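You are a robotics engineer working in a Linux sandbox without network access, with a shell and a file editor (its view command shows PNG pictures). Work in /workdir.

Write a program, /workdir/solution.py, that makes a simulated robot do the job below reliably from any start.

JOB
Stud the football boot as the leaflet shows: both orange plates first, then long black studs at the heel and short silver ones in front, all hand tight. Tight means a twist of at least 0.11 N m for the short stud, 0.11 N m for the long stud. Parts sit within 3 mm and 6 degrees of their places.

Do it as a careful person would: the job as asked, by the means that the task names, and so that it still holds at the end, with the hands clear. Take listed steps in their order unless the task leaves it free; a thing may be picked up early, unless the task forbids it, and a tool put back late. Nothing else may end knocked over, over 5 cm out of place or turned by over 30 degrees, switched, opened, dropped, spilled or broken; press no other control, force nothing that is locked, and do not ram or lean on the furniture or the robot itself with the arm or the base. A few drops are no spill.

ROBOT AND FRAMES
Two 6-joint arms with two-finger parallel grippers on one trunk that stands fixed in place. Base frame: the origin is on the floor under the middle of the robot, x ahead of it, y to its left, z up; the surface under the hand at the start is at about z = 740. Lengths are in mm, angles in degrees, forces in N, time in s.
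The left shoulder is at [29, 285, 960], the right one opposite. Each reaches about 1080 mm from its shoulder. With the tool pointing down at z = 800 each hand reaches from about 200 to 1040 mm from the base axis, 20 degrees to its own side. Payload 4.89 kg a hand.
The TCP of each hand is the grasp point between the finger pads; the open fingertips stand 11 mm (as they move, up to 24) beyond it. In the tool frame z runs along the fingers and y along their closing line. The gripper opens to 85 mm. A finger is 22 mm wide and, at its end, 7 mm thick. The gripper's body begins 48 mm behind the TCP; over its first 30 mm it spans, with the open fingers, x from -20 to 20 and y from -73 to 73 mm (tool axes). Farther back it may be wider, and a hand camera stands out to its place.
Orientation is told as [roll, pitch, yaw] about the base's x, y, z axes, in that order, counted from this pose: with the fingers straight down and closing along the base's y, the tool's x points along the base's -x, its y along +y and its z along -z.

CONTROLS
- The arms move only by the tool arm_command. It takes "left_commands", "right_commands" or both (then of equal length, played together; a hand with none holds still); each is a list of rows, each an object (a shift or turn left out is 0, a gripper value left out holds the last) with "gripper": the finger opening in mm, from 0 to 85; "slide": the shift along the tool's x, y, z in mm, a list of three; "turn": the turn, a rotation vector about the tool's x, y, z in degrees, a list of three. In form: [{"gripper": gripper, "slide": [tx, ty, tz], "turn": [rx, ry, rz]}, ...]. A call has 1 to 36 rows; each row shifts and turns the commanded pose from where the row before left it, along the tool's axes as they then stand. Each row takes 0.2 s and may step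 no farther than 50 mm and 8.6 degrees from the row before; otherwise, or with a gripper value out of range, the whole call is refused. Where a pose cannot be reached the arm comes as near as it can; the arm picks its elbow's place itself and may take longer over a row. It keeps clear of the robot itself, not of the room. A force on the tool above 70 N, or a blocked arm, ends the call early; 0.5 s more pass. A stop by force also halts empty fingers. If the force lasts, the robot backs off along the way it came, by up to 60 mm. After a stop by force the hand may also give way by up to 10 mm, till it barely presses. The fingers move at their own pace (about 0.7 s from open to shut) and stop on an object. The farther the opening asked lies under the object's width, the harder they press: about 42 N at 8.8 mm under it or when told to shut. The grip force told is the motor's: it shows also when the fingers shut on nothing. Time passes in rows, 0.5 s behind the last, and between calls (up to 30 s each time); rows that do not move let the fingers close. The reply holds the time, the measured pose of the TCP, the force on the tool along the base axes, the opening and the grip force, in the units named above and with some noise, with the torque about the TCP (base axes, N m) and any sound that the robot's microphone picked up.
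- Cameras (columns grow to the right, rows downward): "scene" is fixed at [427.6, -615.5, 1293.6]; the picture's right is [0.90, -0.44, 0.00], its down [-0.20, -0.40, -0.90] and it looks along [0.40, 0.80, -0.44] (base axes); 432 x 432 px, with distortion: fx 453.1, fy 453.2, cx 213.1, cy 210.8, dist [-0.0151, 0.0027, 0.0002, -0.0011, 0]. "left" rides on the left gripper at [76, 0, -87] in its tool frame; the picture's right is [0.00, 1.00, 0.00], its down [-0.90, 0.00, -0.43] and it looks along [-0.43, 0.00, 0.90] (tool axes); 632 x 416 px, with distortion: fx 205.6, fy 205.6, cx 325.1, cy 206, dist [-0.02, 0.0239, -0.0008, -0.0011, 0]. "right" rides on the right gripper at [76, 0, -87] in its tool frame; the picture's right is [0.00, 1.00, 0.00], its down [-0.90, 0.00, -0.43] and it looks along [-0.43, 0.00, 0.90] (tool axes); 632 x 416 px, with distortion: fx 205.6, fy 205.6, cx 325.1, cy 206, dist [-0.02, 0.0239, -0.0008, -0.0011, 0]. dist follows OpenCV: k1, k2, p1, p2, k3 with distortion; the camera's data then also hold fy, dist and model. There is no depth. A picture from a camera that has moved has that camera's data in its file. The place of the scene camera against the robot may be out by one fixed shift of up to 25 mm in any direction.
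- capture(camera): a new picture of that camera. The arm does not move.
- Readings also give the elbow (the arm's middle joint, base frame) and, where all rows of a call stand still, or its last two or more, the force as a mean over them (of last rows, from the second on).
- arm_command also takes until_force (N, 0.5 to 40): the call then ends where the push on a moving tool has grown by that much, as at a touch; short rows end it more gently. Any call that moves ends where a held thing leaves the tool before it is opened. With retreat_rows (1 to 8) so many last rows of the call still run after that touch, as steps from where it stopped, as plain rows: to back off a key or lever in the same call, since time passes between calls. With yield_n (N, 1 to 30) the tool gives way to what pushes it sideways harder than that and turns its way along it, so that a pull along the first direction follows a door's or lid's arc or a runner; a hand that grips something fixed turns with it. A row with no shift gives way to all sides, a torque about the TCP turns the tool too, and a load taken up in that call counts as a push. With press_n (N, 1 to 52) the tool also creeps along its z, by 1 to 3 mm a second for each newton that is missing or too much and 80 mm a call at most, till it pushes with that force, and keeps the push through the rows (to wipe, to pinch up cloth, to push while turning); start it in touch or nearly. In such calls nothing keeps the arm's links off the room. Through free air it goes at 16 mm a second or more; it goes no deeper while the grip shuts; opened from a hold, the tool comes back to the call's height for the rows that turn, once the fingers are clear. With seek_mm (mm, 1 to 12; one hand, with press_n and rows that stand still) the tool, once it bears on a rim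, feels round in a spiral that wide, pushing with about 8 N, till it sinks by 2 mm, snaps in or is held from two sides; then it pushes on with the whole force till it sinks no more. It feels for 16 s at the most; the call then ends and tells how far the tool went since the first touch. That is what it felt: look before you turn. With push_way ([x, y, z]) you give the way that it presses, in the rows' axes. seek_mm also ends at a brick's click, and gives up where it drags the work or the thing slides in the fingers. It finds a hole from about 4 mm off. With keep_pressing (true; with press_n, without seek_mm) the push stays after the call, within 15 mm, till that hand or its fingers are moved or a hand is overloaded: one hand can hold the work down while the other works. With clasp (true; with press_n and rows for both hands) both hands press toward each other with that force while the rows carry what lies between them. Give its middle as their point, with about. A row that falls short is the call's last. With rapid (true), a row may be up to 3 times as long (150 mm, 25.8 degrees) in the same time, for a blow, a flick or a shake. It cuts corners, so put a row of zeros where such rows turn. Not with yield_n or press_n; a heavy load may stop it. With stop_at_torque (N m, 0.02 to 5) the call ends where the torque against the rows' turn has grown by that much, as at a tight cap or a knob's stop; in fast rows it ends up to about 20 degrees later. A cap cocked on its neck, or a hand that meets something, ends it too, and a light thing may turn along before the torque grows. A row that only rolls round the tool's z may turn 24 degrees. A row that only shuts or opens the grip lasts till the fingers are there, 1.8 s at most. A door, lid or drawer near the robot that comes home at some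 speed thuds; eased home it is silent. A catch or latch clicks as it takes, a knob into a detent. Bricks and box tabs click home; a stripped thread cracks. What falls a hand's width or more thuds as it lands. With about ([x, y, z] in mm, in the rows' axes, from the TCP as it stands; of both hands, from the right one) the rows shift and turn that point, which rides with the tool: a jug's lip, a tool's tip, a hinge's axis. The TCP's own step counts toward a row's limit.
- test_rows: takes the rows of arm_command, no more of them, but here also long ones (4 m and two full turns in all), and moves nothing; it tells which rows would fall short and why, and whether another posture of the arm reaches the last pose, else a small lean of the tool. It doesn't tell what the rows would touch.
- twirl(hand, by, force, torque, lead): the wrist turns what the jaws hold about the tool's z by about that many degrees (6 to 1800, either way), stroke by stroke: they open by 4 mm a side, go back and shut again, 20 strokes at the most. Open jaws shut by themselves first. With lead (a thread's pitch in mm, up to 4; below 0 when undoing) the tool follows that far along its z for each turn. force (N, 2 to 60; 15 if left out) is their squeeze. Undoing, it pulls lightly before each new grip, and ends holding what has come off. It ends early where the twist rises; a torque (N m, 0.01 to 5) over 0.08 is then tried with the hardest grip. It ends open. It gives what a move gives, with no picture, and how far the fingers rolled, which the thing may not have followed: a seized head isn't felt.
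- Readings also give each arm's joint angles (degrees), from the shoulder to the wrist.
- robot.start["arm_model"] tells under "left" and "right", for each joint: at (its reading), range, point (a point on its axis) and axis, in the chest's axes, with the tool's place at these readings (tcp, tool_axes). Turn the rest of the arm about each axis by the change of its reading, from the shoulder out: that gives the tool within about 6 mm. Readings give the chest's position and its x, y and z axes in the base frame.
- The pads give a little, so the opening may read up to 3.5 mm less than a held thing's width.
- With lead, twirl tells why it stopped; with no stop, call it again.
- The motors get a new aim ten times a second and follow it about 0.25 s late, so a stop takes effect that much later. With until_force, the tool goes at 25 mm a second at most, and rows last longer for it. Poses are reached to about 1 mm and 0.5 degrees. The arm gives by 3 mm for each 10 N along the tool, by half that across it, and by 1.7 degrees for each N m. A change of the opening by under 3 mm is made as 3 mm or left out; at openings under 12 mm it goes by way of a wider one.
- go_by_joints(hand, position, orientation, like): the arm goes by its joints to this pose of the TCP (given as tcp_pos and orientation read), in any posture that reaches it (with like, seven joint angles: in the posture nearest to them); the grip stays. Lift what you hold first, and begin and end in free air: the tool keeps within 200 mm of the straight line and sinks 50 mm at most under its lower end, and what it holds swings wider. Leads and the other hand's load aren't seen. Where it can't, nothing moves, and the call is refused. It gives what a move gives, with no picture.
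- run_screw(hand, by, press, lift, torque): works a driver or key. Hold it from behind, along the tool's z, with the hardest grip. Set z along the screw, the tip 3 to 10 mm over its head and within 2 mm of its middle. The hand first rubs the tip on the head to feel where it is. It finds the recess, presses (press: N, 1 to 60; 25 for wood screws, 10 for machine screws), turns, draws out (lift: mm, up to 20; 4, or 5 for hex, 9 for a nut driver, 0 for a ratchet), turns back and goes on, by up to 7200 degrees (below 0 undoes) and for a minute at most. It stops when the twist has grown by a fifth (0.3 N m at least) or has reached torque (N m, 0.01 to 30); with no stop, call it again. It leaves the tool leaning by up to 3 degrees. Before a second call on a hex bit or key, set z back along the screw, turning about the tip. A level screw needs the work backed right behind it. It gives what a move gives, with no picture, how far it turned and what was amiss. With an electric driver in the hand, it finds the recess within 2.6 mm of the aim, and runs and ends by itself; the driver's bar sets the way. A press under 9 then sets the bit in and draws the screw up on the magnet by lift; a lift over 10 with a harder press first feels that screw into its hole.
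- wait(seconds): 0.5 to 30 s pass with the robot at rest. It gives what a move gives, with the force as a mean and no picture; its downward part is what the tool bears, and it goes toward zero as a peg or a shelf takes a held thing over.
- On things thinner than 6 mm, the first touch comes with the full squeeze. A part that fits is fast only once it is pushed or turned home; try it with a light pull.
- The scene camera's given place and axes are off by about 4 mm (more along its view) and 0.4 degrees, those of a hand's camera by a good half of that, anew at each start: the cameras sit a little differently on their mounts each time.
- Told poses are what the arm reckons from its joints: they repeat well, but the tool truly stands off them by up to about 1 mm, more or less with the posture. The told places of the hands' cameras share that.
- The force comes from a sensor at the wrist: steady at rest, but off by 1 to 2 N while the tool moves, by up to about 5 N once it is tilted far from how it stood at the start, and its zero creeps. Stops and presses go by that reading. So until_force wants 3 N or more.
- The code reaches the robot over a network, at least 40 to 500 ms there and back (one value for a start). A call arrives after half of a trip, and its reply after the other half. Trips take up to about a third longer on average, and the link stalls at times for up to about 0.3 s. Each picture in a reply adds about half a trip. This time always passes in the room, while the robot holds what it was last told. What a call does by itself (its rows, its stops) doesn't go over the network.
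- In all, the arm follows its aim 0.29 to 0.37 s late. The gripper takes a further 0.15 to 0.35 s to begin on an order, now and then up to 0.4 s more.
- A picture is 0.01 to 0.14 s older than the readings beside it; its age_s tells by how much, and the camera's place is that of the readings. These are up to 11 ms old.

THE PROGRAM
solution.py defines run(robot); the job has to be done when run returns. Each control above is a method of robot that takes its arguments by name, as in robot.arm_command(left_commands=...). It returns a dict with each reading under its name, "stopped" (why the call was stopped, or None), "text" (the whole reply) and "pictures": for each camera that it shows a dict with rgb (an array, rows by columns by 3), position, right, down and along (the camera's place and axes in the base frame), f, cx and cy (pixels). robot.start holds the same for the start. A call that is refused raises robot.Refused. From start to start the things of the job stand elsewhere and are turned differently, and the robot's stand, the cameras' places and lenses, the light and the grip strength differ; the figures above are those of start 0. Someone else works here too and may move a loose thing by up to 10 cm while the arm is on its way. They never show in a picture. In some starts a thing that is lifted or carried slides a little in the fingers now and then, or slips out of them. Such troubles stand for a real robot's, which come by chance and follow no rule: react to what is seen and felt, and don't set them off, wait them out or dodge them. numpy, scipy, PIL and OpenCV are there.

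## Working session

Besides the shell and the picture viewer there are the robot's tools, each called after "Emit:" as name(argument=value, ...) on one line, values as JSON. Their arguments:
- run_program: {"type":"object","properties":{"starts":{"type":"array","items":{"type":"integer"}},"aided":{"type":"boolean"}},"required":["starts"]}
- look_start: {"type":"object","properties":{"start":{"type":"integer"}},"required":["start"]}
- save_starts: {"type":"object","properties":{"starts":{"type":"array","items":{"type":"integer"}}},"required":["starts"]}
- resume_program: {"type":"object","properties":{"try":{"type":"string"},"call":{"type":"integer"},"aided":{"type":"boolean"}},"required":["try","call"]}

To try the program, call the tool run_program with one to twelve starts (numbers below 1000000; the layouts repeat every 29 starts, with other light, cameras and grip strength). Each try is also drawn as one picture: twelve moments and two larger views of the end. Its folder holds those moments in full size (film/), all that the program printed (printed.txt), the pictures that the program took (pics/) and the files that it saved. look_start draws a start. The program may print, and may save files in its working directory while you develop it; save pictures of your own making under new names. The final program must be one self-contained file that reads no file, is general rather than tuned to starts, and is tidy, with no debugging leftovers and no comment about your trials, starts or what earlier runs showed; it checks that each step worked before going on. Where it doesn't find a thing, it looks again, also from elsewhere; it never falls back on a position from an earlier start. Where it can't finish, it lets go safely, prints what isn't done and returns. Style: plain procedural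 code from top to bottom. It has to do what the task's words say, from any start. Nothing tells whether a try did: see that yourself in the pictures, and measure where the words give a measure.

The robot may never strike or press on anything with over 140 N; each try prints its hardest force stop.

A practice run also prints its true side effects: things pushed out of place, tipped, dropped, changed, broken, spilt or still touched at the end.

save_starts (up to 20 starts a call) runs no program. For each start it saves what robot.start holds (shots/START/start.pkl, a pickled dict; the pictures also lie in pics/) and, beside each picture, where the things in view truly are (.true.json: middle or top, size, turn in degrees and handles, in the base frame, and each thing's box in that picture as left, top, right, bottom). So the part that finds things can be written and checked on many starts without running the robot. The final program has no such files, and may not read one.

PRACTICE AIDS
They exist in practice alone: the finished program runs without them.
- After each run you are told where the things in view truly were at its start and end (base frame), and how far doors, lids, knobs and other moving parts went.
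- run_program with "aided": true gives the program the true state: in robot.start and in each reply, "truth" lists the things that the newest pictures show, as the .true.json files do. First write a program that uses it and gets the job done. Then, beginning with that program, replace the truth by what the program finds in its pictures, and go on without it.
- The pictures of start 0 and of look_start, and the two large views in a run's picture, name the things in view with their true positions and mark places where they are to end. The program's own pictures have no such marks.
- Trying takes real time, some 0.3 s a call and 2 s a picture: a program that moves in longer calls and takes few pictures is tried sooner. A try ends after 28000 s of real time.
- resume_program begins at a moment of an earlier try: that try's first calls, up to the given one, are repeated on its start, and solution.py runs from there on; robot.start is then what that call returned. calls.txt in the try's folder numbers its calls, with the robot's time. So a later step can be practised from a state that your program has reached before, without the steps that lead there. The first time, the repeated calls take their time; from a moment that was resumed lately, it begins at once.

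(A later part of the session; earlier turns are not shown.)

View /workdir/v/a.png

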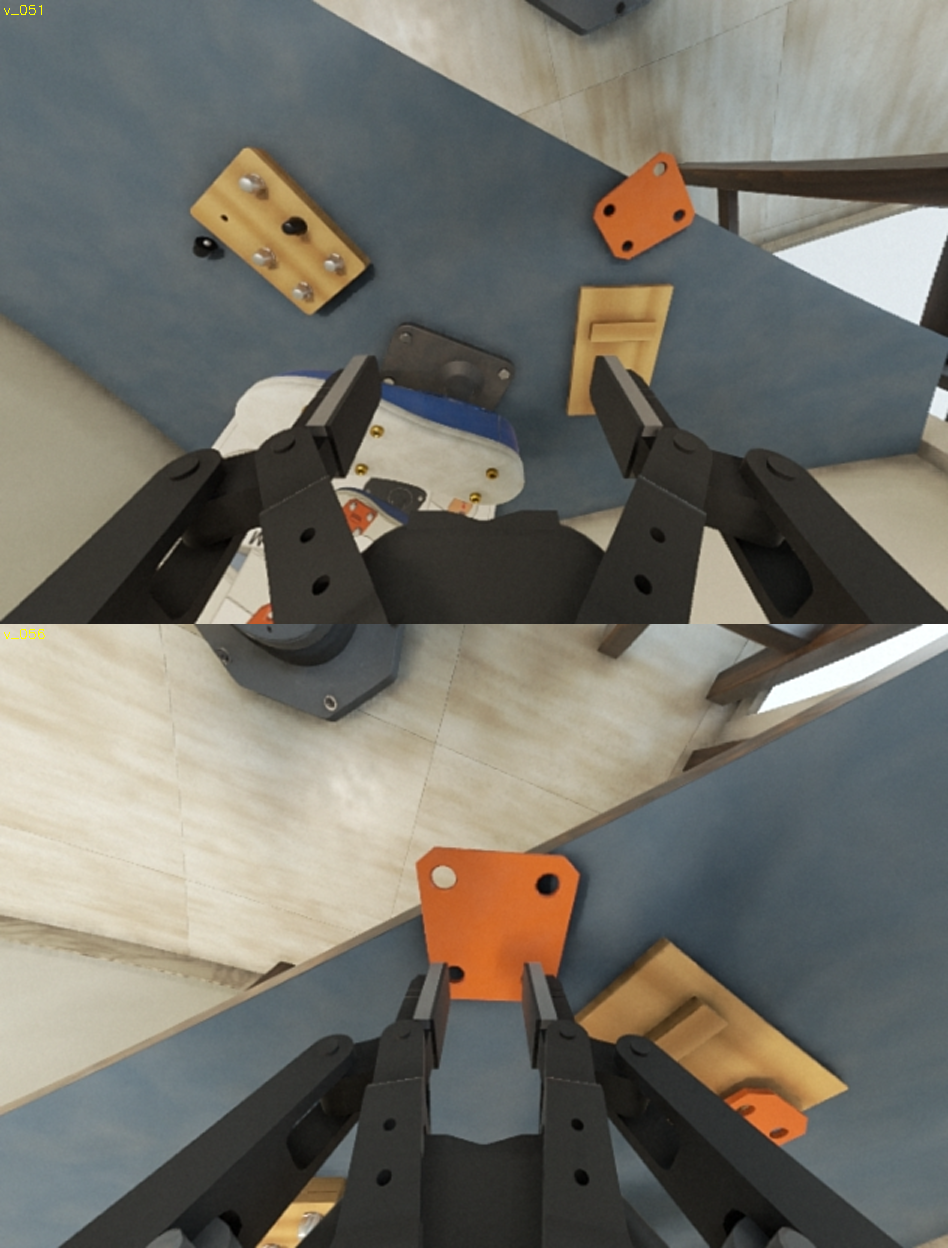

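```bash
cd /workdir && ls runs/018_start90 | grep -v "^v_" ; grep -n -B3 "left the tool; the" runs/01[4-9]*/log.txt | grep -v TROUBLE | cut -c1-200 | head -120
```

```text
calls.txt
film
film.png
log.txt
pics
printed.txt
solution.py
runs/014_start38/log.txt-353-   refit short [([0.6, 0.5, 0.0, 0.0, 4.0], 14.8), ([0.3, 0.0, 0.0, 0.0, 0.0], 14.1), ([0.2, 1.2, 0.1, 0.0, 8.0], 14.0)]
runs/014_start38/log.txt-355-#278 t535.5 r n1  [863.0, 13.5, 951.0] [-0.2, -8.1, 82.4] F [-0.4, -0.1, 0.6] T [0.0, -0.07, 0.0] g 17.9 43.0 
runs/014_start38/log.txt:356:#279 t538.2 r n10  [650.9, 41.7, 965.6] [-0.4, -8.1, 27.7] F [0.0, 0.3, 0.1] T [-0.03, 0.0, 0.01] g 0.0 31.5 STOP stopped in row 10 (right hand): the held thing left the t
--
runs/014_start58/log.txt-776-#627 t1286.1 l n8 {'until_force': 4.0} [736.5, -110.4, 786.5] [0.0, 0.1, -28.9] F [0.6, 0.0, 0.0] T [-0.02, 0.09, 0.0] g 32.5 0.1 
runs/014_start58/log.txt-777-#628 t1287.5 l n1  [736.5, -110.4, 786.5] [0.0, 0.1, -28.9] F [0.5, 0.1, -0.1] T [-0.03, 0.08, 0.0] g 17.5 42.3 
runs/014_start58/log.txt-778-#629 t1288.8 l n3  [736.4, -110.3, 796.5] [0.0, 0.1, -28.9] F [0.1, 0.3, -0.5] T [-0.06, 0.03, 0.0] g 17.5 42.3 
runs/014_start58/log.txt:779:#630 t1292.4 l n35  [750.6, -68.7, 965.3] [-0.3, 0.1, 1.7] F [0.2, 0.1, 0.0] T [-0.01, 0.02, -0.01] g 0.0 29.8 STOP stopped in row 15 (left hand): the held thing left the 
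runs/014_start58/log.txt-780-    >> heard: thud
--
runs/014_start60/log.txt-792-#612 t1235.3 l n9 {'until_force': 4.0} [735.3, -59.2, 788.0] [-0.2, -8.1, -25.8] F [0.3, -0.1, 0.1] T [-0.01, 0.06, 0.0] g 32.0 0.1 
runs/014_start60/log.txt-793-#613 t1236.8 l n1  [735.3, -59.2, 787.9] [-0.2, -8.1, -25.8] F [0.0, -0.2, 0.1] T [0.01, 0.01, 0.01] g 17.7 20.3 
runs/014_start60/log.txt-794-#614 t1238.1 l n3  [735.3, -59.4, 798.5] [-0.2, -8.1, -25.8] F [0.1, 0.2, -0.1] T [-0.05, 0.03, -0.01] g 17.7 21.5 
runs/014_start60/log.txt:795:#615 t1241.7 l n20  [810.3, 8.1, 966.5] [0.0, -7.8, 13.3] F [0.6, 0.6, -0.7] T [-0.11, 0.08, -0.02] g 0.0 16.1 STOP stopped in row 15 (left hand): the held thing left the 
runs/014_start60/log.txt-796-    >> heard: thud
--
runs/014_start60/log.txt-1023-   truth-held [-0.4, 0.5, -1.0] -6.0 1 expected lean 0.2
runs/014_start60/log.txt-1024-   refit short [([0.5, 0.5, 0.3, 0.0, 16.0], 18.6), ([-1.9, -0.4, 0.0, 0.0, -4.0], 17.9), ([0.8, 0.4, 0.5, 0.0, 20.0], 17.9)]
runs/014_start60/log.txt-1025-#797 t1641.3 l n9  [696.8, 175.6, 965.4] [-0.1, 5.3, -9.9] F [0.0, 0.4, -0.6] T [-0.07, 0.01, 0.03] g 17.7 20.1 
runs/014_start60/log.txt:1026:#798 t1644.1 l n10  [695.0, 176.3, 778.2] [0.0, 5.2, -9.9] F [-0.2, 0.3, 0.9] T [-0.06, -0.04, 0.01] g 0.0 16.7 STOP stopped in row 10 (left hand): the held thing left th
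--
runs/014_start60/log.txt-1051-#818 t1688.7 r n3  [718.4, 155.4, 784.9] [0.2, 23.9, -41.5] F [1.5, -0.5, -0.2] T [0.07, 0.15, 0.07] g 32.4 0.1 
runs/014_start60/log.txt-1052-#819 t1691.1 r n8 {'until_force': 4.0} [713.9, 159.9, 770.8] [0.2, 23.9, -41.5] F [1.1, 0.2, -0.9] T [0.0, 0.14, 0.09] g 32.4 0.0 
runs/014_start60/log.txt-1053-#820 t1692.4 r n1  [713.9, 159.8, 770.6] [0.2, 23.9, -41.5] F [1.2, 0.3, -0.9] T [-0.01, 0.16, 0.09] g 20.7 20.9 
runs/014_start60/log.txt:1054:#821 t1693.8 r n3  [714.0, 160.0, 780.7] [0.2, 23.9, -41.5] F [1.0, 0.2, -0.7] T [-0.01, 0.13, 0.06] g 0.0 15.6 STOP stopped in row 3 (right hand): the held thing left th
--
runs/014_start60/log.txt-1080-#842 t1739.6 l n1  [715.7, 170.9, 770.3] [-0.3, 23.7, -39.5] F [-1.2, 0.3, -0.2] T [-0.03, -0.16, 0.0] g 19.6 21.2 
runs/014_start60/log.txt-1081-#843 t1740.9 l n3  [715.8, 170.7, 780.3] [-0.3, 23.7, -39.5] F [-1.4, 0.4, 0.4] T [-0.07, -0.21, -0.01] g 19.6 20.8 
runs/014_start60/log.txt-1082-#844 t1746.1 l n22  [698.5, 127.4, 965.3] [0.5, -32.4, -105.9] F [-1.6, 1.9, -1.8] T [-0.4, -0.14, 0.17] g 19.6 20.8 
runs/014_start60/log.txt:1083:#845 t1747.5 l n10  [698.8, 127.1, 882.0] [-0.1, -32.2, -105.7] F [-1.1, 0.9, -2.0] T [-0.29, -0.09, 0.1] g 0.0 16.9 STOP stopped in row 5 (left hand): the held thing lef
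runs/014_start60/log.txt-1084-    >> heard: thud
--
runs/015_start60/log.txt-44-#39 t74.1 l n8 {'until_force': 4.0} [796.5, 380.7, 792.2] [-0.1, 0.0, -67.0] F [0.3, 0.8, 0.3] T [-0.11, 0.06, 0.0] g 31.5 0.1 
runs/015_start60/log.txt-45-#40 t75.7 l n1  [796.4, 380.7, 792.0] [-0.2, 0.0, -67.0] F [0.4, 0.9, 0.4] T [-0.14, 0.09, 0.02] g 9.9 20.5 
runs/015_start60/log.txt-46-#41 t77.0 l n3  [796.3, 380.6, 802.2] [-0.1, 0.0, -67.0] F [0.0, 0.7, -0.7] T [-0.08, -0.01, -0.01] g 9.9 20.6 
runs/015_start60/log.txt:47:#42 t78.8 l n18  [795.2, 380.8, 920.4] [0.0, -0.1, -67.0] F [0.3, 0.5, -0.3] T [-0.09, 0.06, -0.01] g 0.0 16.6 STOP stopped in row 7 (left hand): the held thing left the to
--
runs/018_start87/log.txt-78-#63 t116.9 l n1  [848.8, 251.8, 785.1] [0.0, 24.2, 2.7] F [-1.4, 0.2, 0.0] T [-0.04, -0.17, 0.03] g 44.0 27.7 
runs/018_start87/log.txt-79-#64 t118.2 l n3  [848.6, 251.9, 794.7] [0.0, 24.2, 2.7] F [-0.9, 0.5, -0.2] T [-0.1, -0.1, 0.03] g 44.0 27.8 
runs/018_start87/log.txt-80-#65 t122.5 l n17  [674.1, 38.8, 965.6] [-0.3, 24.6, -21.3] F [-1.3, 0.5, -0.4] T [-0.09, -0.14, 0.01] g 44.0 27.4 
runs/018_start87/log.txt:81:#66 t124.4 l n8  [673.9, 38.7, 840.0] [0.1, 24.4, -21.1] F [-1.6, 0.6, 0.0] T [-0.09, -0.21, 0.02] g 6.8 1.8 STOP stopped in row 7 (left hand): the held thing left the tool
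runs/018_start87/log.txt-82-    >> heard: thud
--
runs/018_start87/log.txt-103-#81 t156.2 l n8 {'until_force': 4.0} [662.6, 38.9, 763.1] [0.1, 0.0, -43.0] F [-0.4, 0.1, 0.0] T [-0.01, -0.06, 0.03] g 62.9 0.1 
runs/018_start87/log.txt-104-#82 t158.6 l n1  [662.6, 38.9, 763.1] [0.1, 0.0, -43.0] F [-0.2, -0.4, -0.1] T [0.06, -0.03, 0.04] g 44.0 27.6 
runs/018_start87/log.txt-105-#83 t159.9 l n3  [662.5, 38.6, 773.2] [0.1, 0.0, -43.0] F [-0.3, 0.0, -0.4] T [0.0, -0.04, 0.01] g 44.0 27.7 
runs/018_start87/log.txt:106:#84 t161.8 l n17  [661.6, 37.8, 891.6] [0.2, -0.2, -43.5] F [-0.1, -0.2, 0.3] T [0.02, -0.02, -0.01] g 21.3 1.7 STOP stopped in row 7 (left hand): the held thing left the 
--
runs/018_start87/log.txt-127-#99 t193.1 l n8 {'until_force': 4.0} [661.6, 38.7, 762.3] [0.2, 0.0, -44.4] F [-0.6, -0.5, 0.4] T [0.06, -0.06, 0.02] g 62.4 0.0 
runs/018_start87/log.txt-128-#100 t195.3 l n1  [661.6, 38.8, 762.3] [0.2, 0.0, -44.4] F [-0.3, -0.2, 0.5] T [0.03, -0.02, 0.02] g 44.0 27.9 
runs/018_start87/log.txt-129-#101 t196.6 l n3  [661.6, 38.8, 772.5] [0.2, 0.0, -44.4] F [-0.5, -0.1, -0.4] T [0.02, -0.07, 0.01] g 44.0 27.3 
runs/018_start87/log.txt:130:#102 t198.2 l n17  [660.8, 38.2, 854.1] [0.2, -0.1, -45.0] F [-0.3, -0.5, -0.5] T [0.09, -0.05, 0.01] g 14.0 1.9 STOP stopped in row 5 (left hand): the held thing left the
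--
runs/018_start89/log.txt-418-#348 t728.7 r n9 {'until_force': 4.0} [831.8, 1.9, 769.0] [0.1, -31.9, 19.5] F [-0.8, -0.9, -1.4] T [0.11, -0.22, 0.06] g 31.9 0.0 
runs/018_start89/log.txt-419-#349 t730.2 r n1  [831.5, 1.9, 770.6] [0.1, -32.0, 19.5] F [-1.9, -1.4, 2.2] T [0.1, -0.17, 0.06] g 16.3 25.7 
runs/018_start89/log.txt-420-#350 t731.8 r n3  [831.4, 1.8, 778.1] [0.1, -31.9, 19.5] F [-0.1, -0.8, -1.3] T [0.1, -0.13, 0.06] g 15.6 26.4 
runs/018_start89/log.txt:421:#351 t734.0 r n27  [815.3, -3.3, 907.2] [0.1, -31.9, 19.5] F [-0.3, -0.4, -1.3] T [0.05, -0.13, 0.03] g 0.0 19.8 STOP stopped in row 7 (right hand): the held thing left th
runs/018_start89/log.txt-422-    >> heard: thud
--
runs/018_start90/log.txt-47-#41 t86.8 r n8 {'until_force': 4.0} [715.5, 212.7, 790.2] [0.0, -0.2, 116.3] F [0.1, 0.0, 0.0] T [0.02, 0.0, 0.01] g 32.0 0.0 
runs/018_start90/log.txt-48-#42 t88.2 r n1  [715.5, 212.8, 790.3] [0.0, -0.2, 116.3] F [0.0, -0.5, 0.3] T [0.09, -0.01, 0.01] g 9.9 29.6 
runs/018_start90/log.txt-49-#43 t89.7 r n3  [715.8, 212.8, 800.3] [0.0, -0.2, 116.3] F [0.2, -0.3, -0.9] T [0.07, 0.01, 0.0] g 9.9 29.5 
runs/018_start90/log.txt:50:#44 t92.8 r n18  [733.4, 132.7, 965.3] [0.0, 0.3, 109.3] F [0.2, -0.5, -0.2] T [0.07, 0.0, 0.0] g 0.0 24.4 STOP stopped in row 12 (right hand): the held thing left the tool
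runs/018_start90/log.txt-51-    >> heard: thud
--
runs/018_start91/log.txt-435-#351 t639.4 r n8 {'until_force': 4.0} [656.4, 54.1, 769.1] [0.0, 24.0, 96.1] F [1.6, 0.9, -0.6] T [-0.18, 0.22, -0.03] g 32.3 0.1 
runs/018_start91/log.txt-436-#352 t640.8 r n1  [656.4, 54.1, 769.1] [0.0, 24.0, 96.1] F [1.3, 0.7, -0.7] T [-0.16, 0.19, -0.01] g 18.3 23.9 
runs/018_start91/log.txt-437-#353 t642.1 r n3  [656.2, 53.9, 778.8] [0.0, 24.0, 96.1] F [2.1, 0.5, -2.3] T [-0.23, 0.26, -0.09] g 18.3 23.6 
runs/018_start91/log.txt:438:#354 t643.6 r n16  [655.2, 64.9, 849.5] [0.0, 23.9, 96.1] F [1.1, 0.9, -1.9] T [-0.29, 0.15, -0.05] g 0.0 17.1 STOP stopped in row 5 (right hand): the held thing left the 
--
runs/018_start91/log.txt-467-#378 t692.0 r n8 {'until_force': 4.0} [668.3, 35.8, 768.3] [0.0, -23.9, 116.9] F [1.4, 1.3, 1.2] T [-0.22, 0.09, 0.11] g 32.1 0.0 
runs/018_start91/log.txt-468-#379 t693.3 r n1  [668.7, 36.5, 768.4] [0.0, -23.9, 116.9] F [2.0, 0.5, 0.3] T [-0.07, 0.2, 0.11] g 18.8 23.3 
runs/018_start91/log.txt-469-#380 t694.7 r n3  [668.5, 36.2, 778.6] [0.0, -23.9, 116.9] F [1.4, 0.7, 0.2] T [-0.1, 0.1, 0.06] g 18.8 24.1 
runs/018_start91/log.txt:470:#381 t696.7 r n25  [674.7, 24.9, 904.4] [-0.1, -23.8, 116.9] F [1.4, -0.3, 1.2] T [-0.01, 0.09, 0.05] g 0.0 18.9 STOP stopped in row 7 (right hand): the held thing left th
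--
runs/018_start91/log.txt-678-#550 t1058.9 r n3  [662.2, 33.3, 783.1] [-0.2, -24.0, 116.8] F [0.1, -0.2, 0.5] T [0.02, -0.04, 0.02] g 32.1 0.1 
runs/018_start91/log.txt-679-#551 t1061.2 r n8 {'until_force': 4.0} [659.3, 39.5, 768.4] [-0.2, -24.0, 116.8] F [0.4, -0.2, 0.7] T [0.0, -0.03, 0.03] g 32.1 0.0 
runs/018_start91/log.txt-680-#552 t1062.6 r n1  [659.3, 39.5, 768.4] [-0.2, -24.0, 116.8] F [0.6, 0.0, 0.5] T [-0.02, 0.0, 0.04] g 18.3 24.0 
runs/018_start91/log.txt:681:#553 t1064.2 r n3  [660.0, 38.9, 779.0] [-0.3, -24.0, 116.8] F [1.5, -0.3, 0.2] T [0.06, 0.13, 0.05] g 0.0 18.8 STOP stopped in row 3 (right hand): the held thing left the
--
runs/018_start93/log.txt-46-#40 t80.7 l n8 {'until_force': 4.0} [680.1, 285.7, 791.1] [0.1, 0.1, 75.7] F [0.8, 0.4, 0.0] T [-0.04, 0.1, 0.01] g 31.4 0.1 
runs/018_start93/log.txt-47-#41 t82.1 l n1  [680.1, 285.7, 791.2] [0.1, 0.1, 75.7] F [1.0, 0.2, 0.1] T [-0.02, 0.14, 0.01] g 10.0 25.8 
runs/018_start93/log.txt-48-#42 t83.4 l n3  [680.4, 285.7, 801.5] [0.1, 0.1, 75.7] F [0.7, -0.5, -0.8] T [0.07, 0.1, -0.01] g 10.0 25.1 
runs/018_start93/log.txt:49:#43 t85.3 l n19  [680.9, 283.8, 918.9] [0.0, 0.0, 75.7] F [0.6, -1.0, -0.1] T [0.16, 0.07, 0.0] g 0.0 21.6 STOP stopped in row 7 (left hand): the held thing left the tool; 
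--
runs/018_start95/log.txt-376-#311 t656.4 r n3  [828.2, -17.2, 919.6] [0.3, -0.1, 78.8] F [0.0, -0.4, -12.1] T [0.08, -0.1, 0.01] g 18.0 38.4 
runs/018_start95/log.txt-378-#312 t657.3 r n1  [828.2, -17.2, 919.6] [0.3, -0.1, 78.8] F [-2.0, -0.7, -13.2] T [0.04, -0.07, 0.01] g 18.0 38.7 
runs/018_start95/log.txt:379:#313 t658.7 r n13  [827.3, -16.4, 953.0] [-0.2, 0.1, 78.3] F [0.0, 0.2, -0.2] T [0.01, 0.0, 0.01] g 0.0 27.9 STOP stopped in row 4 (right hand): the held thing left the to
```

```bash
cd /workdir && sed -n 368,400p runs/018_start95/log.txt | cut -c1-230; grep -n "TROUBLE" runs/018_start9[357]/log.txt runs/018_start89/log.txt | cut -c1-200
```

```text
#304 t646.6 r n12  [827.6, -17.1, 964.7] [0.2, 0.0, 78.8] F [0.1, 0.0, 0.5] T [0.03, 0.03, -0.01] g 50.4 0.0 
#305 t648.0 r n1  [827.6, -17.1, 964.7] [0.2, 0.0, 78.8] F [0.0, -0.1, 0.6] T [0.05, 0.0, -0.01] g 32.4 0.1 
#306 t649.5 r n4  [827.6, -17.2, 944.9] [0.2, 0.0, 78.8] F [-0.9, 0.3, -0.2] T [-0.02, -0.15, -0.02] g 32.4 0.0 
#307 capture right
   refit short [0.2, 0.3, 0.0, 0.0, 0.0] 35.4 True
#308 t651.1 r n3  [827.5, -17.1, 933.6] [0.2, 0.0, 78.8] F [0.3, -0.6, 0.6] T [0.11, 0.02, 0.0] g 32.4 0.0 
#309 t653.5 r n8 {'until_force': 4.0} [827.6, -17.2, 918.2] [0.2, 0.0, 78.8] F [0.2, 0.0, 2.7] T [0.01, 0.03, -0.02] g 32.4 0.1 
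#310 t655.1 r n1  [827.9, -17.1, 919.5] [-0.2, 0.0, 78.8] F [0.5, -0.1, 5.0] T [0.2, -0.09, 0.0] g 18.4 38.5 
#311 t656.4 r n3  [828.2, -17.2, 919.6] [0.3, -0.1, 78.8] F [0.0, -0.4, -12.1] T [0.08, -0.1, 0.01] g 18.0 38.4 
TROUBLE The short stud for socket 6 the arm fell short
#312 t657.3 r n1  [828.2, -17.2, 919.6] [0.3, -0.1, 78.8] F [-2.0, -0.7, -13.2] T [0.04, -0.07, 0.01] g 18.0 38.7 
#313 t658.7 r n13  [827.3, -16.4, 953.0] [-0.2, 0.1, 78.3] F [0.0, 0.2, -0.2] T [0.01, 0.0, 0.01] g 0.0 27.9 STOP stopped in row 4 (right hand): the held thing left the tool; the commanded pose is now the measured one
#314 t659.6 r n1  [827.4, -16.5, 952.7] [-0.1, 0.1, 78.3] F [-0.8, -0.2, 0.4] T [0.04, -0.09, -0.02] g 0.0 28.3 
#315 t661.2 r n1  [827.4, -16.5, 952.7] [-0.1, 0.1, 78.3] F [-0.4, 0.0, 0.3] T [0.01, -0.04, -0.01] g 32.0 0.2 
#316 t662.5 r n3  [827.7, -17.8, 965.1] [-0.1, 0.1, 78.8] F [0.6, 0.1, 0.4] T [0.01, 0.08, -0.02] g 32.0 0.0 
#317 t665.3 r n10  [814.8, 10.8, 1000.2] [-0.1, 0.0, 20.8] F [-0.1, -0.3, 0.8] T [0.06, -0.03, -0.03] g 32.0 0.1 
#318 t667.2 r n1  [814.8, 10.8, 1000.2] [-0.1, 0.0, 20.9] F [-0.2, -0.3, 0.9] T [0.06, -0.05, -0.04] g 85.2 0.0 
#319 t668.4 r n2  [814.8, 10.8, 1000.2] [-0.1, 0.0, 20.9] F [0.0, -0.2, 0.6] T [0.05, -0.01, -0.03] g 85.2 0.1 
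#320 capture right
   spots [(27, 'l', [783.0, 95.0, 898.0]), (24, 'l', [819.0, -74.0, 898.0]), (22, 'l', [822.0, 97.0, 898.0]), (24, 'l', [808.0, -239.0, 750.0]), (22, 'l', [762.0, -211.0, 750.0])]
#321 t674.5 r n21  [814.9, 11.2, 1000.3] [0.0, -0.1, 171.0] F [-0.3, 0.4, 0.2] T [-0.03, -0.05, -0.01] g 85.2 0.2 
#322 t675.6 r n2  [814.9, 11.2, 1000.4] [0.0, -0.1, 171.0] F [0.1, 0.3, 0.4] T [-0.01, -0.01, -0.02] g 85.2 0.1 
#323 capture right
   spots [(48, 'l', [723.0, -281.0, 768.0]), (36, 'l', [743.0, -352.0, 768.0]), (31, 'l', [702.0, -319.0, 768.0]), (30, 's', [678.0, -353.0, 750.0]), (27, 'l', [479.0, -23.0, 750.0])]
#324 t683.0 r n25  [677.7, -353.2, 965.7] [0.0, -0.2, -6.4] F [0.2, 0.1, 0.3] T [0.0, 0.0, -0.02] g 85.2 0.1 
#325 t684.5 r n1  [677.6, -353.1, 965.7] [0.0, -0.2, -6.3] F [0.0, 0.0, 0.2] T [0.02, -0.01, -0.02] g 50.0 0.1 
#326 t686.7 r n7  [677.1, -352.7, 859.5] [0.0, -0.2, -6.3] F [-0.4, -0.5, -0.1] T [0.09, -0.07, -0.03] g 50.0 0.1 
#327 t689.8 r n5 {'until_force': 12.0} [677.6, -352.9, 810.3] [0.0, -0.2, -6.3] F [-0.6, -0.6, 0.9] T [0.08, -0.07, 0.01] g 50.0 0.0 
#328 capture right
#329 t695.8 r n25  [677.4, -353.0, 965.5] [-0.1, -0.1, 98.9] F [0.3, 0.0, 0.6] T [0.03, 0.02, -0.02] g 50.0 0.0 
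#330 t697.9 r n7  [677.4, -352.8, 859.6] [-0.1, -0.1, 98.8] F [-0.3, 0.0, 0.5] T [0.03, -0.04, -0.04] g 50.0 0.0 
#331 t701.0 r n5 {'until_force': 12.0} [677.6, -352.9, 810.2] [-0.1, -0.1, 98.8] F [0.0, 0.1, 0.1] T [0.01, 0.0, -0.01] g 50.0 0.1 
#332 capture right
runs/018_start93/log.txt:50:TROUBLE The forefoot plate stopped in row 7 (left hand): the held thing left the tool; the commanded pose is now the measured one
runs/018_start93/log.txt:168:TROUBLE The heel plate it does not go down over its bosses
runs/018_start93/log.txt:611:TROUBLE The short stud for socket 5 it does not come tight
runs/018_start93/log.txt:860:TROUBLE The short stud for socket 6 it does not come tight
runs/018_start93/log.txt:887:TROUBLE The short stud for socket 6 the fingers met something on their way to it
runs/018_start95/log.txt:377:TROUBLE The short stud for socket 6 the arm fell short
runs/018_start97/log.txt:396:TROUBLE The short stud for socket 6 the fingers met something on their way to it
runs/018_start97/log.txt:402:TROUBLE The short stud for socket 6 the fingers met something on their way to it
runs/018_start97/log.txt:408:TROUBLE The short stud for socket 6 the fingers met something on their way to it
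runs/018_start97/log.txt:414:TROUBLE The short stud for socket 6 the fingers met something on their way to it
runs/018_start89/log.txt:227:TROUBLE The short stud for socket 3 it does not come tight
runs/018_start89/log.txt:423:TROUBLE The short stud for socket 5 stopped in row 7 (right hand): the held thing left the tool; the commanded pose is now the measured one
runs/018_start89/log.txt:451:TROUBLE The short stud for socket 5 it is no longer where it was seen
runs/018_start89/log.txt:478:TROUBLE The short stud for socket 5 the fingers missed it
runs/018_start89/log.txt:614:TROUBLE The short stud for socket 5 it does not come tight
runs/018_start89/log.txt:780:TROUBLE The short stud for socket 6 the fingers missed it
runs/018_start89/log.txt:870:TROUBLE The short stud for socket 6 its thread does not catch
```

```bash
cd /workdir && sed -n 345,368p runs/018_start95/log.txt | cut -c1-330; grep -n "boot \[" runs/018_start95/log.txt; grep -n "touch \|caught" runs/018_start95/log.txt -A1 | cut -c1-140 | head -50
```

```text
#286 t611.1 r n2  [774.8, -75.5, 920.8] [0.0, 0.1, 169.6] F [-0.4, -0.7, 0.9] T [0.19, -0.08, 0.09] g 18.0 38.9 
#287 t612.2 r n2  [774.8, -75.5, 920.8] [0.0, 0.1, 164.5] F [-0.3, -0.6, 0.6] T [0.06, -0.08, 0.15] g 18.0 38.6 
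#288 t613.4 r n2  [774.8, -75.5, 920.8] [0.0, 0.1, 159.5] F [0.5, -0.6, 0.3] T [0.09, -0.07, 0.17] g 18.0 38.9 
#289 t614.5 r n2  [774.8, -75.5, 921.1] [0.0, 0.1, 154.1] F [-0.5, 0.2, 1.3] T [-0.03, -0.04, 0.12] g 18.0 38.7 
#290 t615.7 r n2  [774.8, -75.5, 921.3] [0.0, 0.1, 149.1] F [-0.6, -0.2, 1.6] T [0.02, -0.01, 0.15] g 17.6 39.0 
#291 t616.8 r n2  [774.8, -75.5, 921.6] [0.0, 0.2, 143.8] F [0.3, -0.4, 1.7] T [0.06, -0.07, 0.25] g 17.6 38.8 
#292 t618.2 r n1  [774.7, -75.4, 920.4] [0.0, 0.2, 143.7] F [-0.2, -0.1, 0.0] T [0.03, -0.02, -0.01] g 23.2 0.1 
   twists [0.07, 0.09, 0.15, 0.17, 0.12, 0.15, 0.25] -0.02 -0.01
   twist 0.188 1527.2
#293 t625.0 r n30  [741.1, -216.2, 999.9] [0.2, 0.0, 5.5] F [0.2, 0.2, -0.3] T [0.0, 0.01, -0.02] g 23.2 0.0 
#294 t626.7 r n1  [741.1, -216.2, 999.9] [0.2, 0.0, 5.5] F [-0.1, 0.3, 0.0] T [-0.01, -0.02, -0.01] g 85.2 0.1 
#295 t627.9 r n2  [741.1, -216.2, 999.9] [0.2, 0.0, 5.5] F [-0.1, 0.4, -0.1] T [-0.02, -0.03, -0.02] g 85.2 0.1 
#296 capture right
   spots [(24, 'l', [783.0, 95.0, 898.0]), (22, 's', [839.0, -5.0, 898.0]), (47, 'l', [738.0, -352.0, 768.0]), (46, 'l', [719.0, -283.0, 768.0]), (37, 's', [692.0, -329.0, 768.0]), (31, 'l', [699.0, -317.0, 768.0]), (27, 'l', [958.0, -61.0, 750.0])]
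#297 t632.1 r n8  [832.1, -7.9, 985.6] [-0.1, 0.3, 18.9] F [0.1, -0.4, 0.2] T [0.07, 0.01, 0.0] g 85.2 0.1 
#298 t633.5 r n1  [832.1, -8.1, 985.9] [-0.1, 0.2, 18.9] F [-0.1, -0.2, 0.3] T [0.05, 0.0, -0.01] g 50.4 0.1 
#299 t635.5 r n6  [839.6, -5.8, 957.8] [-0.1, 0.2, 18.9] F [-0.2, -0.6, 0.1] T [0.11, -0.03, -0.01] g 50.4 0.2 
#300 capture right
#301 t640.4 r n20  [832.9, -8.4, 986.0] [0.2, -0.1, 124.1] F [-0.5, -0.5, -0.1] T [0.09, -0.07, -0.02] g 50.4 0.1 
#302 t642.4 r n6  [838.1, -4.8, 957.7] [0.3, -0.1, 124.0] F [0.3, 0.6, -0.5] T [-0.07, 0.03, -0.01] g 50.4 0.0 
#303 capture right
   stud short [838.7, -5.2, 898.0] [827.6, -17.6, 895.7, 0.0, 0.0] [(0, 43.2), (29, 37.3), (180, 33.3), (98, 30.6)] 2
   plan -7.8 True right [827.9, -17.4, 917.2, 78.8, 0.0] [827.9, -17.4, 894.0, 78.8, 0.0] [0.0, 0.0, 23.2] 117.1
#304 t646.6 r n12  [827.6, -17.1, 964.7] [0.2, 0.0, 78.8] F [0.1, 0.0, 0.5] T [0.03, 0.03, -0.01] g 50.4 0.0 
17:   boot [801.62, -47.19, -1.75, -89.95, 0.0, -0.12, 0.0] 0.65 [3.0, 2.0, 4.0, 4.0, 2.0, 3.0]
31:   boot [801.27, -46.24, -0.88, -90.0, 0.0, -0.38, -0.12] 0.58 [2.0, 3.0, 4.0, 4.0, 3.0, 2.0]
56:   touch True [0.23, -0.41, -0.2, 360.05, 0.1]
57-#48 t92.0 l n1  [800.3, -47.9, 921.8] [-0.1, 0.4, 90.1] F [0.3, -0.1, 1.3] T [0.04, 0.04, 0.0] g 32.0 0.0 
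--
87:   touch True [0.25, 0.13, 0.3, -0.15, -0.1]
88-#70 t130.4 l n1  [803.7, 96.9, 914.0] [0.1, 0.4, -0.1] F [0.6, -0.2, 1.4] T [0.04, 0.08, 0.0] g 62.4 0.1 
--
124:   touch [0.0, 0.0, -1.2]
125-#101 t195.8 r n13  [774.8, -17.9, 924.1] [0.0, 0.0, -26.8] F [-0.3, -1.1, 3.6] T [0.11, 0.0, 0.01] g 18.0 38.9 
--
128:   caught 93.71428571428572
129-#103 t199.6 r n1  [774.8, -17.9, 924.2] [-0.1, 0.0, -26.5] F [-0.3, -0.6, 0.8] T [0.11, -0.04, -0.01] g 26.4 0.0 
--
211:   touch [0.0, 0.0, -1.2]
212-#174 t359.3 r n13  [828.5, -17.8, 923.8] [-0.1, 0.2, -28.1] F [-2.4, 0.8, 3.7] T [-0.04, 0.06, 0.01] g 18.0 38.9 
--
215:   caught 93.71428571428572
216-#176 t362.6 r n1  [828.5, -17.8, 923.8] [0.0, 0.2, -28.0] F [0.3, -0.1, 0.7] T [0.02, 0.06, 0.0] g 26.4 0.0 
--
297:   touch [0.0, 0.0, -1.6]
298-#246 t523.0 r n13  [777.0, -76.5, 921.6] [-0.2, -0.2, -31.1] F [0.8, -3.9, 3.5] T [0.06, 0.06, 0.03] g 18.4 38.8 
--
301:   caught 93.71428571428572
302-#248 t526.5 r n1  [776.1, -76.8, 921.3] [-0.3, -0.2, -31.2] F [-2.8, -1.1, 0.5] T [0.0, 0.03, 0.02] g 26.8 0.0 
--
417:   touch [0.0, 0.0, -1.4]
418-#346 t734.4 r n13  [821.3, -75.7, 923.9] [-0.1, 0.2, -31.8] F [-2.3, -3.2, 3.1] T [0.07, 0.02, 0.01] g 18.0 38.3 
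--
421:   caught 93.71428571428572
422-#348 t737.7 r n1  [821.3, -75.7, 924.0] [-0.2, 0.2, -31.7] F [0.0, -0.2, -0.3] T [0.02, 0.01, -0.01] g 26.4 0.1 
--
576:   touch [0.0, 0.0, -1.0]
577-#481 t982.2 r n13  [782.7, 97.7, 923.7] [-0.2, -0.2, -20.2] F [-2.0, -2.4, 4.0] T [0.06, 0.02, 0.02] g 17.6 39.0 
--
580:   caught 93.71428571428572
581-#483 t985.3 r n1  [782.7, 97.6, 923.7] [-0.4, -0.1, -20.3] F [0.0, -0.4, 0.7] T [0.08, -0.02, 0.01] g 26.4 0.1 
--
663:   touch [0.0, 0.0, -1.6]
664-#554 t1138.4 r n13  [812.6, 99.9, 924.1] [0.1, -8.2, -13.2] F [-2.1, 0.4, 2.7] T [0.06, -0.12, 0.0] g 16.8 38.8 
--
667:   caught 93.71428571428571
668-#556 t1141.8 r n1  [812.7, 99.9, 924.2] [0.0, -7.9, -13.2] F [-0.8, 0.1, -0.1] T [0.0, -0.15, -0.03] g 26.8 0.0 
```

```bash
cd /workdir && sed -n 372,430p runs/018_start97/log.txt | cut -c1-200
```

```text
#307 t669.7 r n24  [640.8, -188.9, 964.4] [-0.1, -0.4, 9.5] F [0.0, 0.1, 0.2] T [-0.02, 0.01, 0.01] g 50.5 0.1 
#308 t671.2 r n1  [640.8, -188.9, 964.4] [-0.1, -0.4, 9.5] F [0.0, 0.3, 0.4] T [-0.05, 0.0, 0.0] g 32.3 0.0 
#309 t673.4 r n7  [641.1, -189.3, 856.4] [-0.1, -0.2, 9.5] F [-0.4, -0.2, 0.2] T [0.02, -0.06, 0.01] g 32.3 0.1 
#310 t676.4 r n4 {'until_force': 12.0} [641.1, -189.4, 812.9] [-0.1, -0.2, 9.5] F [-0.4, 0.2, 0.4] T [-0.03, -0.06, 0.02] g 32.3 0.0 
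#311 capture right
   refit short [0.3, 0.2, 0.0, 0.0, 0.0] 38.4 False
#312 t678.1 r n3  [641.1, -189.4, 800.6] [-0.1, -0.2, 9.5] F [-0.4, 0.2, 0.6] T [-0.04, -0.06, 0.01] g 32.3 0.1 
#313 t680.6 r n8 {'until_force': 4.0} [641.7, -189.0, 785.0] [-0.1, -0.2, 9.5] F [0.0, 0.0, 0.5] T [-0.01, 0.0, 0.0] g 32.3 0.0 
#314 t682.0 r n1  [641.7, -189.0, 784.9] [-0.1, -0.2, 9.5] F [-0.1, -0.1, 0.7] T [0.02, -0.02, 0.01] g 18.5 37.6 
#315 t683.5 r n3  [641.7, -188.9, 795.2] [-0.1, -0.2, 9.5] F [-0.4, 0.2, -0.5] T [-0.04, -0.05, -0.01] g 18.5 38.0 
#316 t687.8 r n17  [821.2, -76.8, 964.0] [-0.1, -0.1, -23.7] F [-0.4, -0.4, 0.4] T [0.05, -0.06, 0.0] g 18.5 37.9 
#317 t689.0 r n2  [821.4, -76.9, 951.1] [-0.1, -0.1, -23.7] F [-0.4, 0.3, 0.3] T [-0.05, -0.06, 0.01] g 18.5 38.0 
#318 t690.5 r n3  [821.5, -77.1, 934.0] [-0.1, -0.1, -23.7] F [-0.2, 0.1, 0.5] T [-0.01, -0.04, 0.0] g 18.5 37.5 
#319 t692.7 r n9 {'until_force': 4.0} [821.8, -77.3, 923.1] [-0.2, -0.2, -23.7] F [-0.6, 0.3, 0.8] T [-0.08, -0.15, 0.0] g 18.5 37.3 STOP stopped in row 8 (right hand): the force on the tool changed b
   touch [0.0, 0.0, -1.4]
#320 t696.1 r n13  [821.4, -77.3, 923.0] [0.2, -0.3, -117.7] F [1.6, -1.6, 2.4] T [-0.06, -0.03, 0.02] g 18.5 37.7 
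#321 t697.8 r n4  [821.5, -77.4, 923.0] [0.1, -0.3, -117.7] F [-0.8, 0.1, -7.5] T [-0.02, -0.09, -0.02] g 18.5 37.5 
   pull [-0.8, 0.1, -7.5] 0.0
   caught 93.71428571428572
#322 t700.1 r n1  [822.1, -78.0, 923.6] [0.3, -0.3, -117.7] F [1.6, -1.3, 1.4] T [-0.08, -0.04, -0.01] g 26.7 0.0 
#323 t705.0 r n19  [821.0, -76.4, 967.5] [0.3, 0.0, 15.0] F [-0.3, 0.2, -0.1] T [-0.04, -0.04, 0.01] g 26.7 0.1 
#324 t706.2 r n2  [821.1, -77.9, 944.7] [-0.4, 0.2, 14.9] F [-0.3, 0.1, 0.6] T [-0.01, -0.04, 0.0] g 26.7 0.1 
#325 t707.5 r n2  [820.9, -77.8, 930.5] [-0.4, 0.2, 14.9] F [0.0, 0.2, 0.3] T [-0.03, -0.01, 0.01] g 26.7 0.0 
#326 t708.8 r n5 {'until_force': 5.0} [820.9, -77.8, 929.3] [-0.3, 0.2, 14.9] F [0.0, 0.3, 0.7] T [-0.05, 0.0, 0.0] g 26.7 0.2 STOP stopped in row 3 (right hand): the force on the tool changed by as m
TROUBLE The short stud for socket 6 the fingers met something on their way to it
#327 t710.2 r n3  [821.0, -77.8, 964.8] [-0.4, 0.2, 14.9] F [-0.1, 0.6, -0.4] T [-0.08, -0.02, 0.0] g 26.7 0.0 
#328 t711.9 r n3  [821.1, -77.8, 964.7] [-0.4, 0.2, 14.9] F [-0.2, 0.3, -0.4] T [-0.04, -0.03, 0.0] g 26.7 0.1 
#329 t713.1 r n2  [821.1, -77.7, 945.0] [-0.4, 0.2, 14.9] F [-0.4, 0.1, 0.8] T [-0.01, -0.06, 0.01] g 26.7 0.0 
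#330 t714.4 r n2  [821.0, -77.6, 931.3] [-0.4, 0.2, 14.9] F [-0.6, 0.4, 0.7] T [-0.05, -0.09, 0.0] g 26.7 0.1 
#331 t715.9 r n5 {'until_force': 5.0} [821.1, -77.8, 929.5] [-0.3, 0.2, 14.9] F [-0.4, -0.1, 1.2] T [-0.01, -0.05, 0.01] g 26.7 0.1 STOP stopped in row 4 (right hand): the force on the tool changed by
TROUBLE The short stud for socket 6 the fingers met something on their way to it
#332 t717.4 r n3  [821.1, -77.8, 964.6] [-0.4, 0.2, 14.9] F [-0.4, 0.3, -0.2] T [-0.05, -0.05, 0.0] g 26.7 0.1 
#333 t719.1 r n3  [821.1, -77.8, 964.5] [-0.4, 0.2, 14.9] F [-0.6, 0.2, 0.0] T [-0.03, -0.08, 0.0] g 26.7 0.1 
#334 t720.3 r n2  [821.0, -77.6, 944.5] [-0.4, 0.2, 14.9] F [-0.1, 0.1, 0.8] T [-0.01, -0.02, 0.0] g 26.7 0.1 
#335 t721.6 r n2  [821.0, -77.8, 930.6] [-0.4, 0.2, 14.9] F [-0.1, 0.2, 0.2] T [-0.02, -0.01, 0.01] g 26.7 0.1 
#336 t723.0 r n5 {'until_force': 5.0} [821.3, -77.8, 928.7] [-0.3, 0.2, 15.0] F [-0.6, -0.2, 1.9] T [0.01, -0.02, 0.0] g 26.7 0.2 STOP stopped in row 4 (right hand): the force on the tool changed by a
TROUBLE The short stud for socket 6 the fingers met something on their way to it
#337 t724.5 r n3  [821.2, -77.9, 964.1] [-0.4, 0.2, 14.9] F [0.0, 0.2, -0.3] T [-0.03, 0.0, 0.0] g 26.7 0.0 
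#338 t726.2 r n3  [821.2, -77.9, 964.0] [-0.4, 0.2, 14.9] F [-0.1, 0.3, -0.3] T [-0.05, -0.02, -0.01] g 26.7 0.0 
#339 t727.5 r n2  [821.0, -77.9, 944.3] [-0.4, 0.2, 14.9] F [-0.2, 0.6, 0.2] T [-0.09, -0.03, 0.01] g 26.7 0.0 
#340 t728.7 r n2  [820.9, -77.9, 930.0] [-0.4, 0.2, 14.9] F [-0.2, 0.3, 0.4] T [-0.04, -0.03, 0.0] g 26.7 0.1 
#341 t730.1 r n5 {'until_force': 5.0} [820.7, -78.1, 929.1] [-0.3, 0.3, 14.9] F [-0.4, -0.1, 0.7] T [-0.04, -0.06, 0.01] g 26.7 0.0 STOP stopped in row 4 (right hand): the force on the tool changed by
TROUBLE The short stud for socket 6 the fingers met something on their way to it
#342 t731.6 r n3  [820.9, -78.1, 965.1] [-0.4, 0.2, 14.9] F [-0.2, 0.1, -0.2] T [-0.01, -0.04, -0.02] g 26.7 0.0 
#343 t733.3 r n3  [820.9, -78.1, 965.1] [-0.4, 0.2, 14.9] F [-0.4, 0.4, -0.3] T [-0.06, -0.05, -0.01] g 26.7 0.0 
#344 t734.6 r n2  [820.8, -78.0, 944.6] [-0.4, 0.2, 14.9] F [-0.6, 0.6, 0.5] T [-0.08, -0.08, 0.0] g 26.7 0.1 
#345 t735.8 r n2  [820.7, -78.1, 930.5] [-0.4, 0.2, 14.9] F [-0.5, 0.2, 0.5] T [-0.02, -0.05, 0.0] g 26.7 0.0 
#346 t737.1 r n2  [821.7, -77.3, 931.1] [-0.4, 0.2, 14.9] F [-0.2, 0.3, 0.6] T [-0.05, -0.02, 0.0] g 26.7 0.0 
#347 t738.9 r n5 {'until_force': 5.0} [821.7, -77.3, 921.1] [-0.4, 0.2, 14.9] F [0.1, 0.3, 0.5] T [-0.05, 0.01, 0.0] g 26.7 0.0 
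#348 t740.4 r n1  [821.6, -77.1, 921.1] [-0.3, 0.2, 15.0] F [-0.3, 0.9, 0.5] T [0.02, 0.01, 0.0] g 18.8 37.8 
#349 t742.4 r n6 {'stop_at_torque': 0.08} [821.7, -77.1, 920.9] [-0.2, -0.2, -110.0] F [-0.2, 0.3, 0.5] T [-0.04, -0.03, 0.02] g 18.8 38.2 
#350 t744.3 r n1  [821.7, -77.1, 920.9] [-0.2, -0.2, -110.0] F [-0.4, 0.3, 0.5] T [-0.04, -0.06, 0.01] g 23.1 0.1 
   turned 218.7 False
#351 t746.8 r n8  [821.0, -77.7, 931.1] [0.0, -0.2, 15.2] F [-0.4, 0.4, -0.3] T [-0.06, -0.06, 0.0] g 23.1 0.1 
#352 t748.0 r n2  [820.9, -77.7, 931.0] [0.0, -0.1, 15.1] F [-0.2, 0.2, -0.1] T [-0.02, -0.04, 0.0] g 23.1 0.0 
#353 t749.9 r n5 {'until_force': 5.0} [821.0, -77.6, 921.3] [0.0, -0.1, 15.1] F [-0.2, 0.0, 0.4] T [-0.01, -0.03, 0.0] g 23.1 0.1 
#354 t751.4 r n1  [821.0, -77.4, 921.3] [0.0, -0.1, 15.1] F [-0.5, 1.0, 0.5] T [0.03, -0.04, 0.0] g 18.8 38.3 
#355 t753.8 r n6 {'stop_at_torque': 0.08} [821.9, -76.6, 921.1] [0.2, 0.2, -110.1] F [2.6, 2.8, 0.3] T [0.04, -0.12, 0.01] g 18.8 37.8 
#356 t755.7 r n1  [821.9, -76.7, 921.0] [0.2, 0.2, -110.3] F [-0.4, -0.1, -0.1] T [-0.04, -0.06, 0.0] g 23.1 0.0 
```

```bash
cd /workdir && sed -n 755,875p runs/018_start89/log.txt | grep -v " n[0-9]*  \[" | cut -c1-260
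```

```text
#634 capture right
   spots [(45, 'l', [763.0, -96.0, 768.0]), (43, 's', [694.0, 144.0, 750.0]), (35, 'l', [834.0, -113.0, 768.0]), (26, 'l', [562.0, 455.0, 750.0])]
#638 t1358.9 r n5 {'until_force': 12.0} [694.9, 144.1, 810.0] [0.0, 0.1, 32.5] F [-0.2, -1.1, -0.3] T [0.15, -0.04, -0.01] g 50.4 0.0 
#639 capture right
#642 t1370.9 r n5 {'until_force': 12.0} [694.4, 144.4, 809.5] [0.1, -0.1, 137.4] F [-0.9, -1.3, -0.5] T [0.18, -0.14, 0.01] g 50.4 0.1 
#643 capture right
   stud short [694.4, 144.2, 750.0] [695.6, 145.5, 752.5, 0.0, 180.0] [(180, 31.1), (29, 30.3), (98, 27.0), (0, 26.5), (29, 21.0), (0, 16.3), (98, 15.8), (180, 8.6)] 2
   plan 247.6 False right [684.5, 138.3, 769.3, 32.6, 32.0] [693.1, 143.8, 755.0, 32.6, 180.0] [-1.1, -0.0, 17.5] 0.0
#647 t1387.0 r n4 {'until_force': 12.0} [671.8, 130.5, 792.9] [0.1, -32.2, 32.7] F [-0.6, -1.6, -1.0] T [0.2, -0.16, 0.08] g 32.4 0.2 
#648 capture right
   refit short [-3.4, -2.3, 0.0, 0.0, 0.0] 24.8 False
#650 t1391.8 r n9 {'until_force': 4.0} [681.4, 136.4, 769.1] [0.1, -32.2, 32.7] F [-0.8, -1.3, -0.9] T [0.16, -0.16, 0.06] g 32.4 0.0 
TROUBLE The short stud for socket 6 the fingers missed it
#657 capture right
   spots [(27, 'l', [887.0, 65.0, 898.0]), (39, 'l', [760.0, -98.0, 768.0]), (38, 'l', [831.0, -113.0, 768.0]), (23, 's', [764.0, 310.0, 768.0])]
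#660 capture right
   spots [(44, 'l', [763.0, -98.0, 768.0]), (35, 'l', [834.0, -113.0, 768.0]), (25, 'l', [562.0, 454.0, 750.0])]
#664 capture right
   spots [(42, 'l', [835.0, -115.0, 768.0]), (27, 'l', [815.0, -24.0, 750.0]), (26, 'l', [859.0, -99.0, 750.0]), (25, 'l', [844.0, -97.0, 768.0]), (24, 'l', [844.0, -72.0, 750.0]), (23, 's', [773.0, 320.0, 750.0])]
#669 t1447.9 r n5 {'until_force': 12.0} [738.2, 314.5, 798.6] [0.2, 35.2, -171.3] F [-0.4, -1.2, -0.7] T [0.11, -0.12, 0.12] g 49.9 0.0 
#670 capture right
   stud short [773.4, 319.7, 750.0] [773.7, 315.3, 765.3, 300.0, 98.0] [(98, 18.5), (29, 13.8), (0, 11.4), (180, 8.0), (98, 18.5), (29, 13.5), (0, 10.3), (180, 8.8)] 1
#674 capture right
   spots [(45, 'l', [832.0, -113.0, 768.0]), (41, 's', [701.0, 147.0, 750.0]), (40, 'l', [762.0, -98.0, 768.0]), (23, 'l', [843.0, -98.0, 768.0]), (21, 's', [767.0, 306.0, 768.0])]
#678 t1471.5 r n5 {'until_force': 12.0} [701.1, 146.7, 809.3] [0.0, 0.1, 32.6] F [-0.7, -1.1, -0.4] T [0.15, -0.11, 0.0] g 49.9 0.1 
#679 capture right
#682 t1483.4 r n5 {'until_force': 12.0} [700.4, 147.3, 809.7] [0.1, 0.0, 137.8] F [0.0, -1.0, -0.2] T [0.13, -0.01, 0.01] g 49.9 0.1 
#683 capture right
   stud short [700.8, 147.3, 750.0] [701.3, 150.9, 746.6, 84.0, 29.0] [(29, 28.9), (180, 28.3), (98, 25.8), (0, 22.0), (29, 18.7), (98, 14.4), (0, 13.8), (180, 5.0)] 2
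   plan 16.4 True left [700.9, 140.2, 768.3, -96.0, -24.0] [702.0, 150.9, 744.7, -96.0, -29.0] [0.2, 0.0, 25.9] 109.3
#688 t1504.1 l n4 {'until_force': 12.0} [700.7, 129.4, 794.1] [0.2, 24.0, -95.7] F [0.3, -1.1, 2.3] T [-0.02, 0.0, 0.02] g 31.9 0.1 
#689 capture left
   refit short [1.0, -0.5, 0.0, 0.0, 0.0] 23.6 False
#691 t1508.7 l n8 {'until_force': 4.0} [702.6, 139.7, 768.8] [0.2, 24.0, -95.7] F [0.2, -0.9, 2.5] T [-0.05, -0.01, -0.02] g 31.9 0.1 
#697 t1523.4 l n9 {'until_force': 4.0} [890.7, 64.5, 926.1] [0.1, -5.0, 24.5] F [0.2, -0.1, 1.8] T [0.04, -0.01, 0.0] g 19.6 25.8 STOP stopped in row 8 (left hand): the force on the tool changed by as much as was asked; the commanded pose now lies on the row's
   touch [0.0, 0.0, 0.2]
   pull [0.5, 0.5, 0.5] 3.3
#702 t1536.1 l n9 {'until_force': 4.0} [891.7, 64.2, 925.8] [0.0, -5.2, 24.5] F [0.3, -0.4, 3.2] T [0.06, 0.06, 0.01] g 19.6 25.3 STOP stopped in row 8 (left hand): the force on the tool changed by as much as was asked; the commanded pose now lies on the row's
   touch [1.8, 0.0, -0.2]
   pull [0.0, 0.5, 1.2] 2.8
#708 t1550.2 l n9 {'until_force': 4.0} [888.3, 64.1, 925.5] [0.0, -5.3, 24.6] F [0.1, -0.3, 1.7] T [0.01, 0.03, -0.01] g 19.6 25.2 STOP stopped in row 9 (left hand): the force on the tool changed by as much as was asked; the commanded pose now lies on the row'
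   touch [-1.8, 0.0, -0.4]
   pull [0.4, 0.2, 1.3] 2.9
#713 t1563.1 l n9 {'until_force': 4.0} [889.4, 66.2, 925.0] [-0.1, -5.2, 24.6] F [0.1, 0.4, 2.7] T [-0.03, 0.01, -0.01] g 19.6 25.2 STOP stopped in row 9 (left hand): the force on the tool changed by as much as was asked; the commanded pose now lies on the row
   touch [0.0, 1.8, -1.0]
   pull [0.2, -0.1, 0.9] 2.6
#719 t1577.4 l n9 {'until_force': 4.0} [889.9, 62.5, 925.4] [-0.1, -5.2, 24.4] F [0.2, 0.0, 2.7] T [-0.06, 0.01, 0.01] g 19.6 25.7 STOP stopped in row 8 (left hand): the force on the tool changed by as much as was asked; the commanded pose now lies on the row'
   touch [0.0, -1.8, -0.6]
   pull [0.7, -0.1, 0.9] 3.1
TROUBLE The short stud for socket 6 its thread does not catch
#726 t1596.6 l n5 {'until_force': 12.0} [689.0, 151.6, 777.3] [0.0, -5.2, -11.7] F [1.2, -0.6, 1.8] T [0.07, 0.17, -0.01] g 19.6 25.6 
#727 t1598.6 l n8 {'until_force': 3.0} [689.1, 151.8, 770.2] [0.0, -5.2, -11.7] F [0.2, -0.7, 2.6] T [0.1, 0.04, 0.0] g 19.6 26.0 STOP stopped in row 6 (left hand): the force on the tool changed by as much as was asked; the commanded pose now lies on the row's
```

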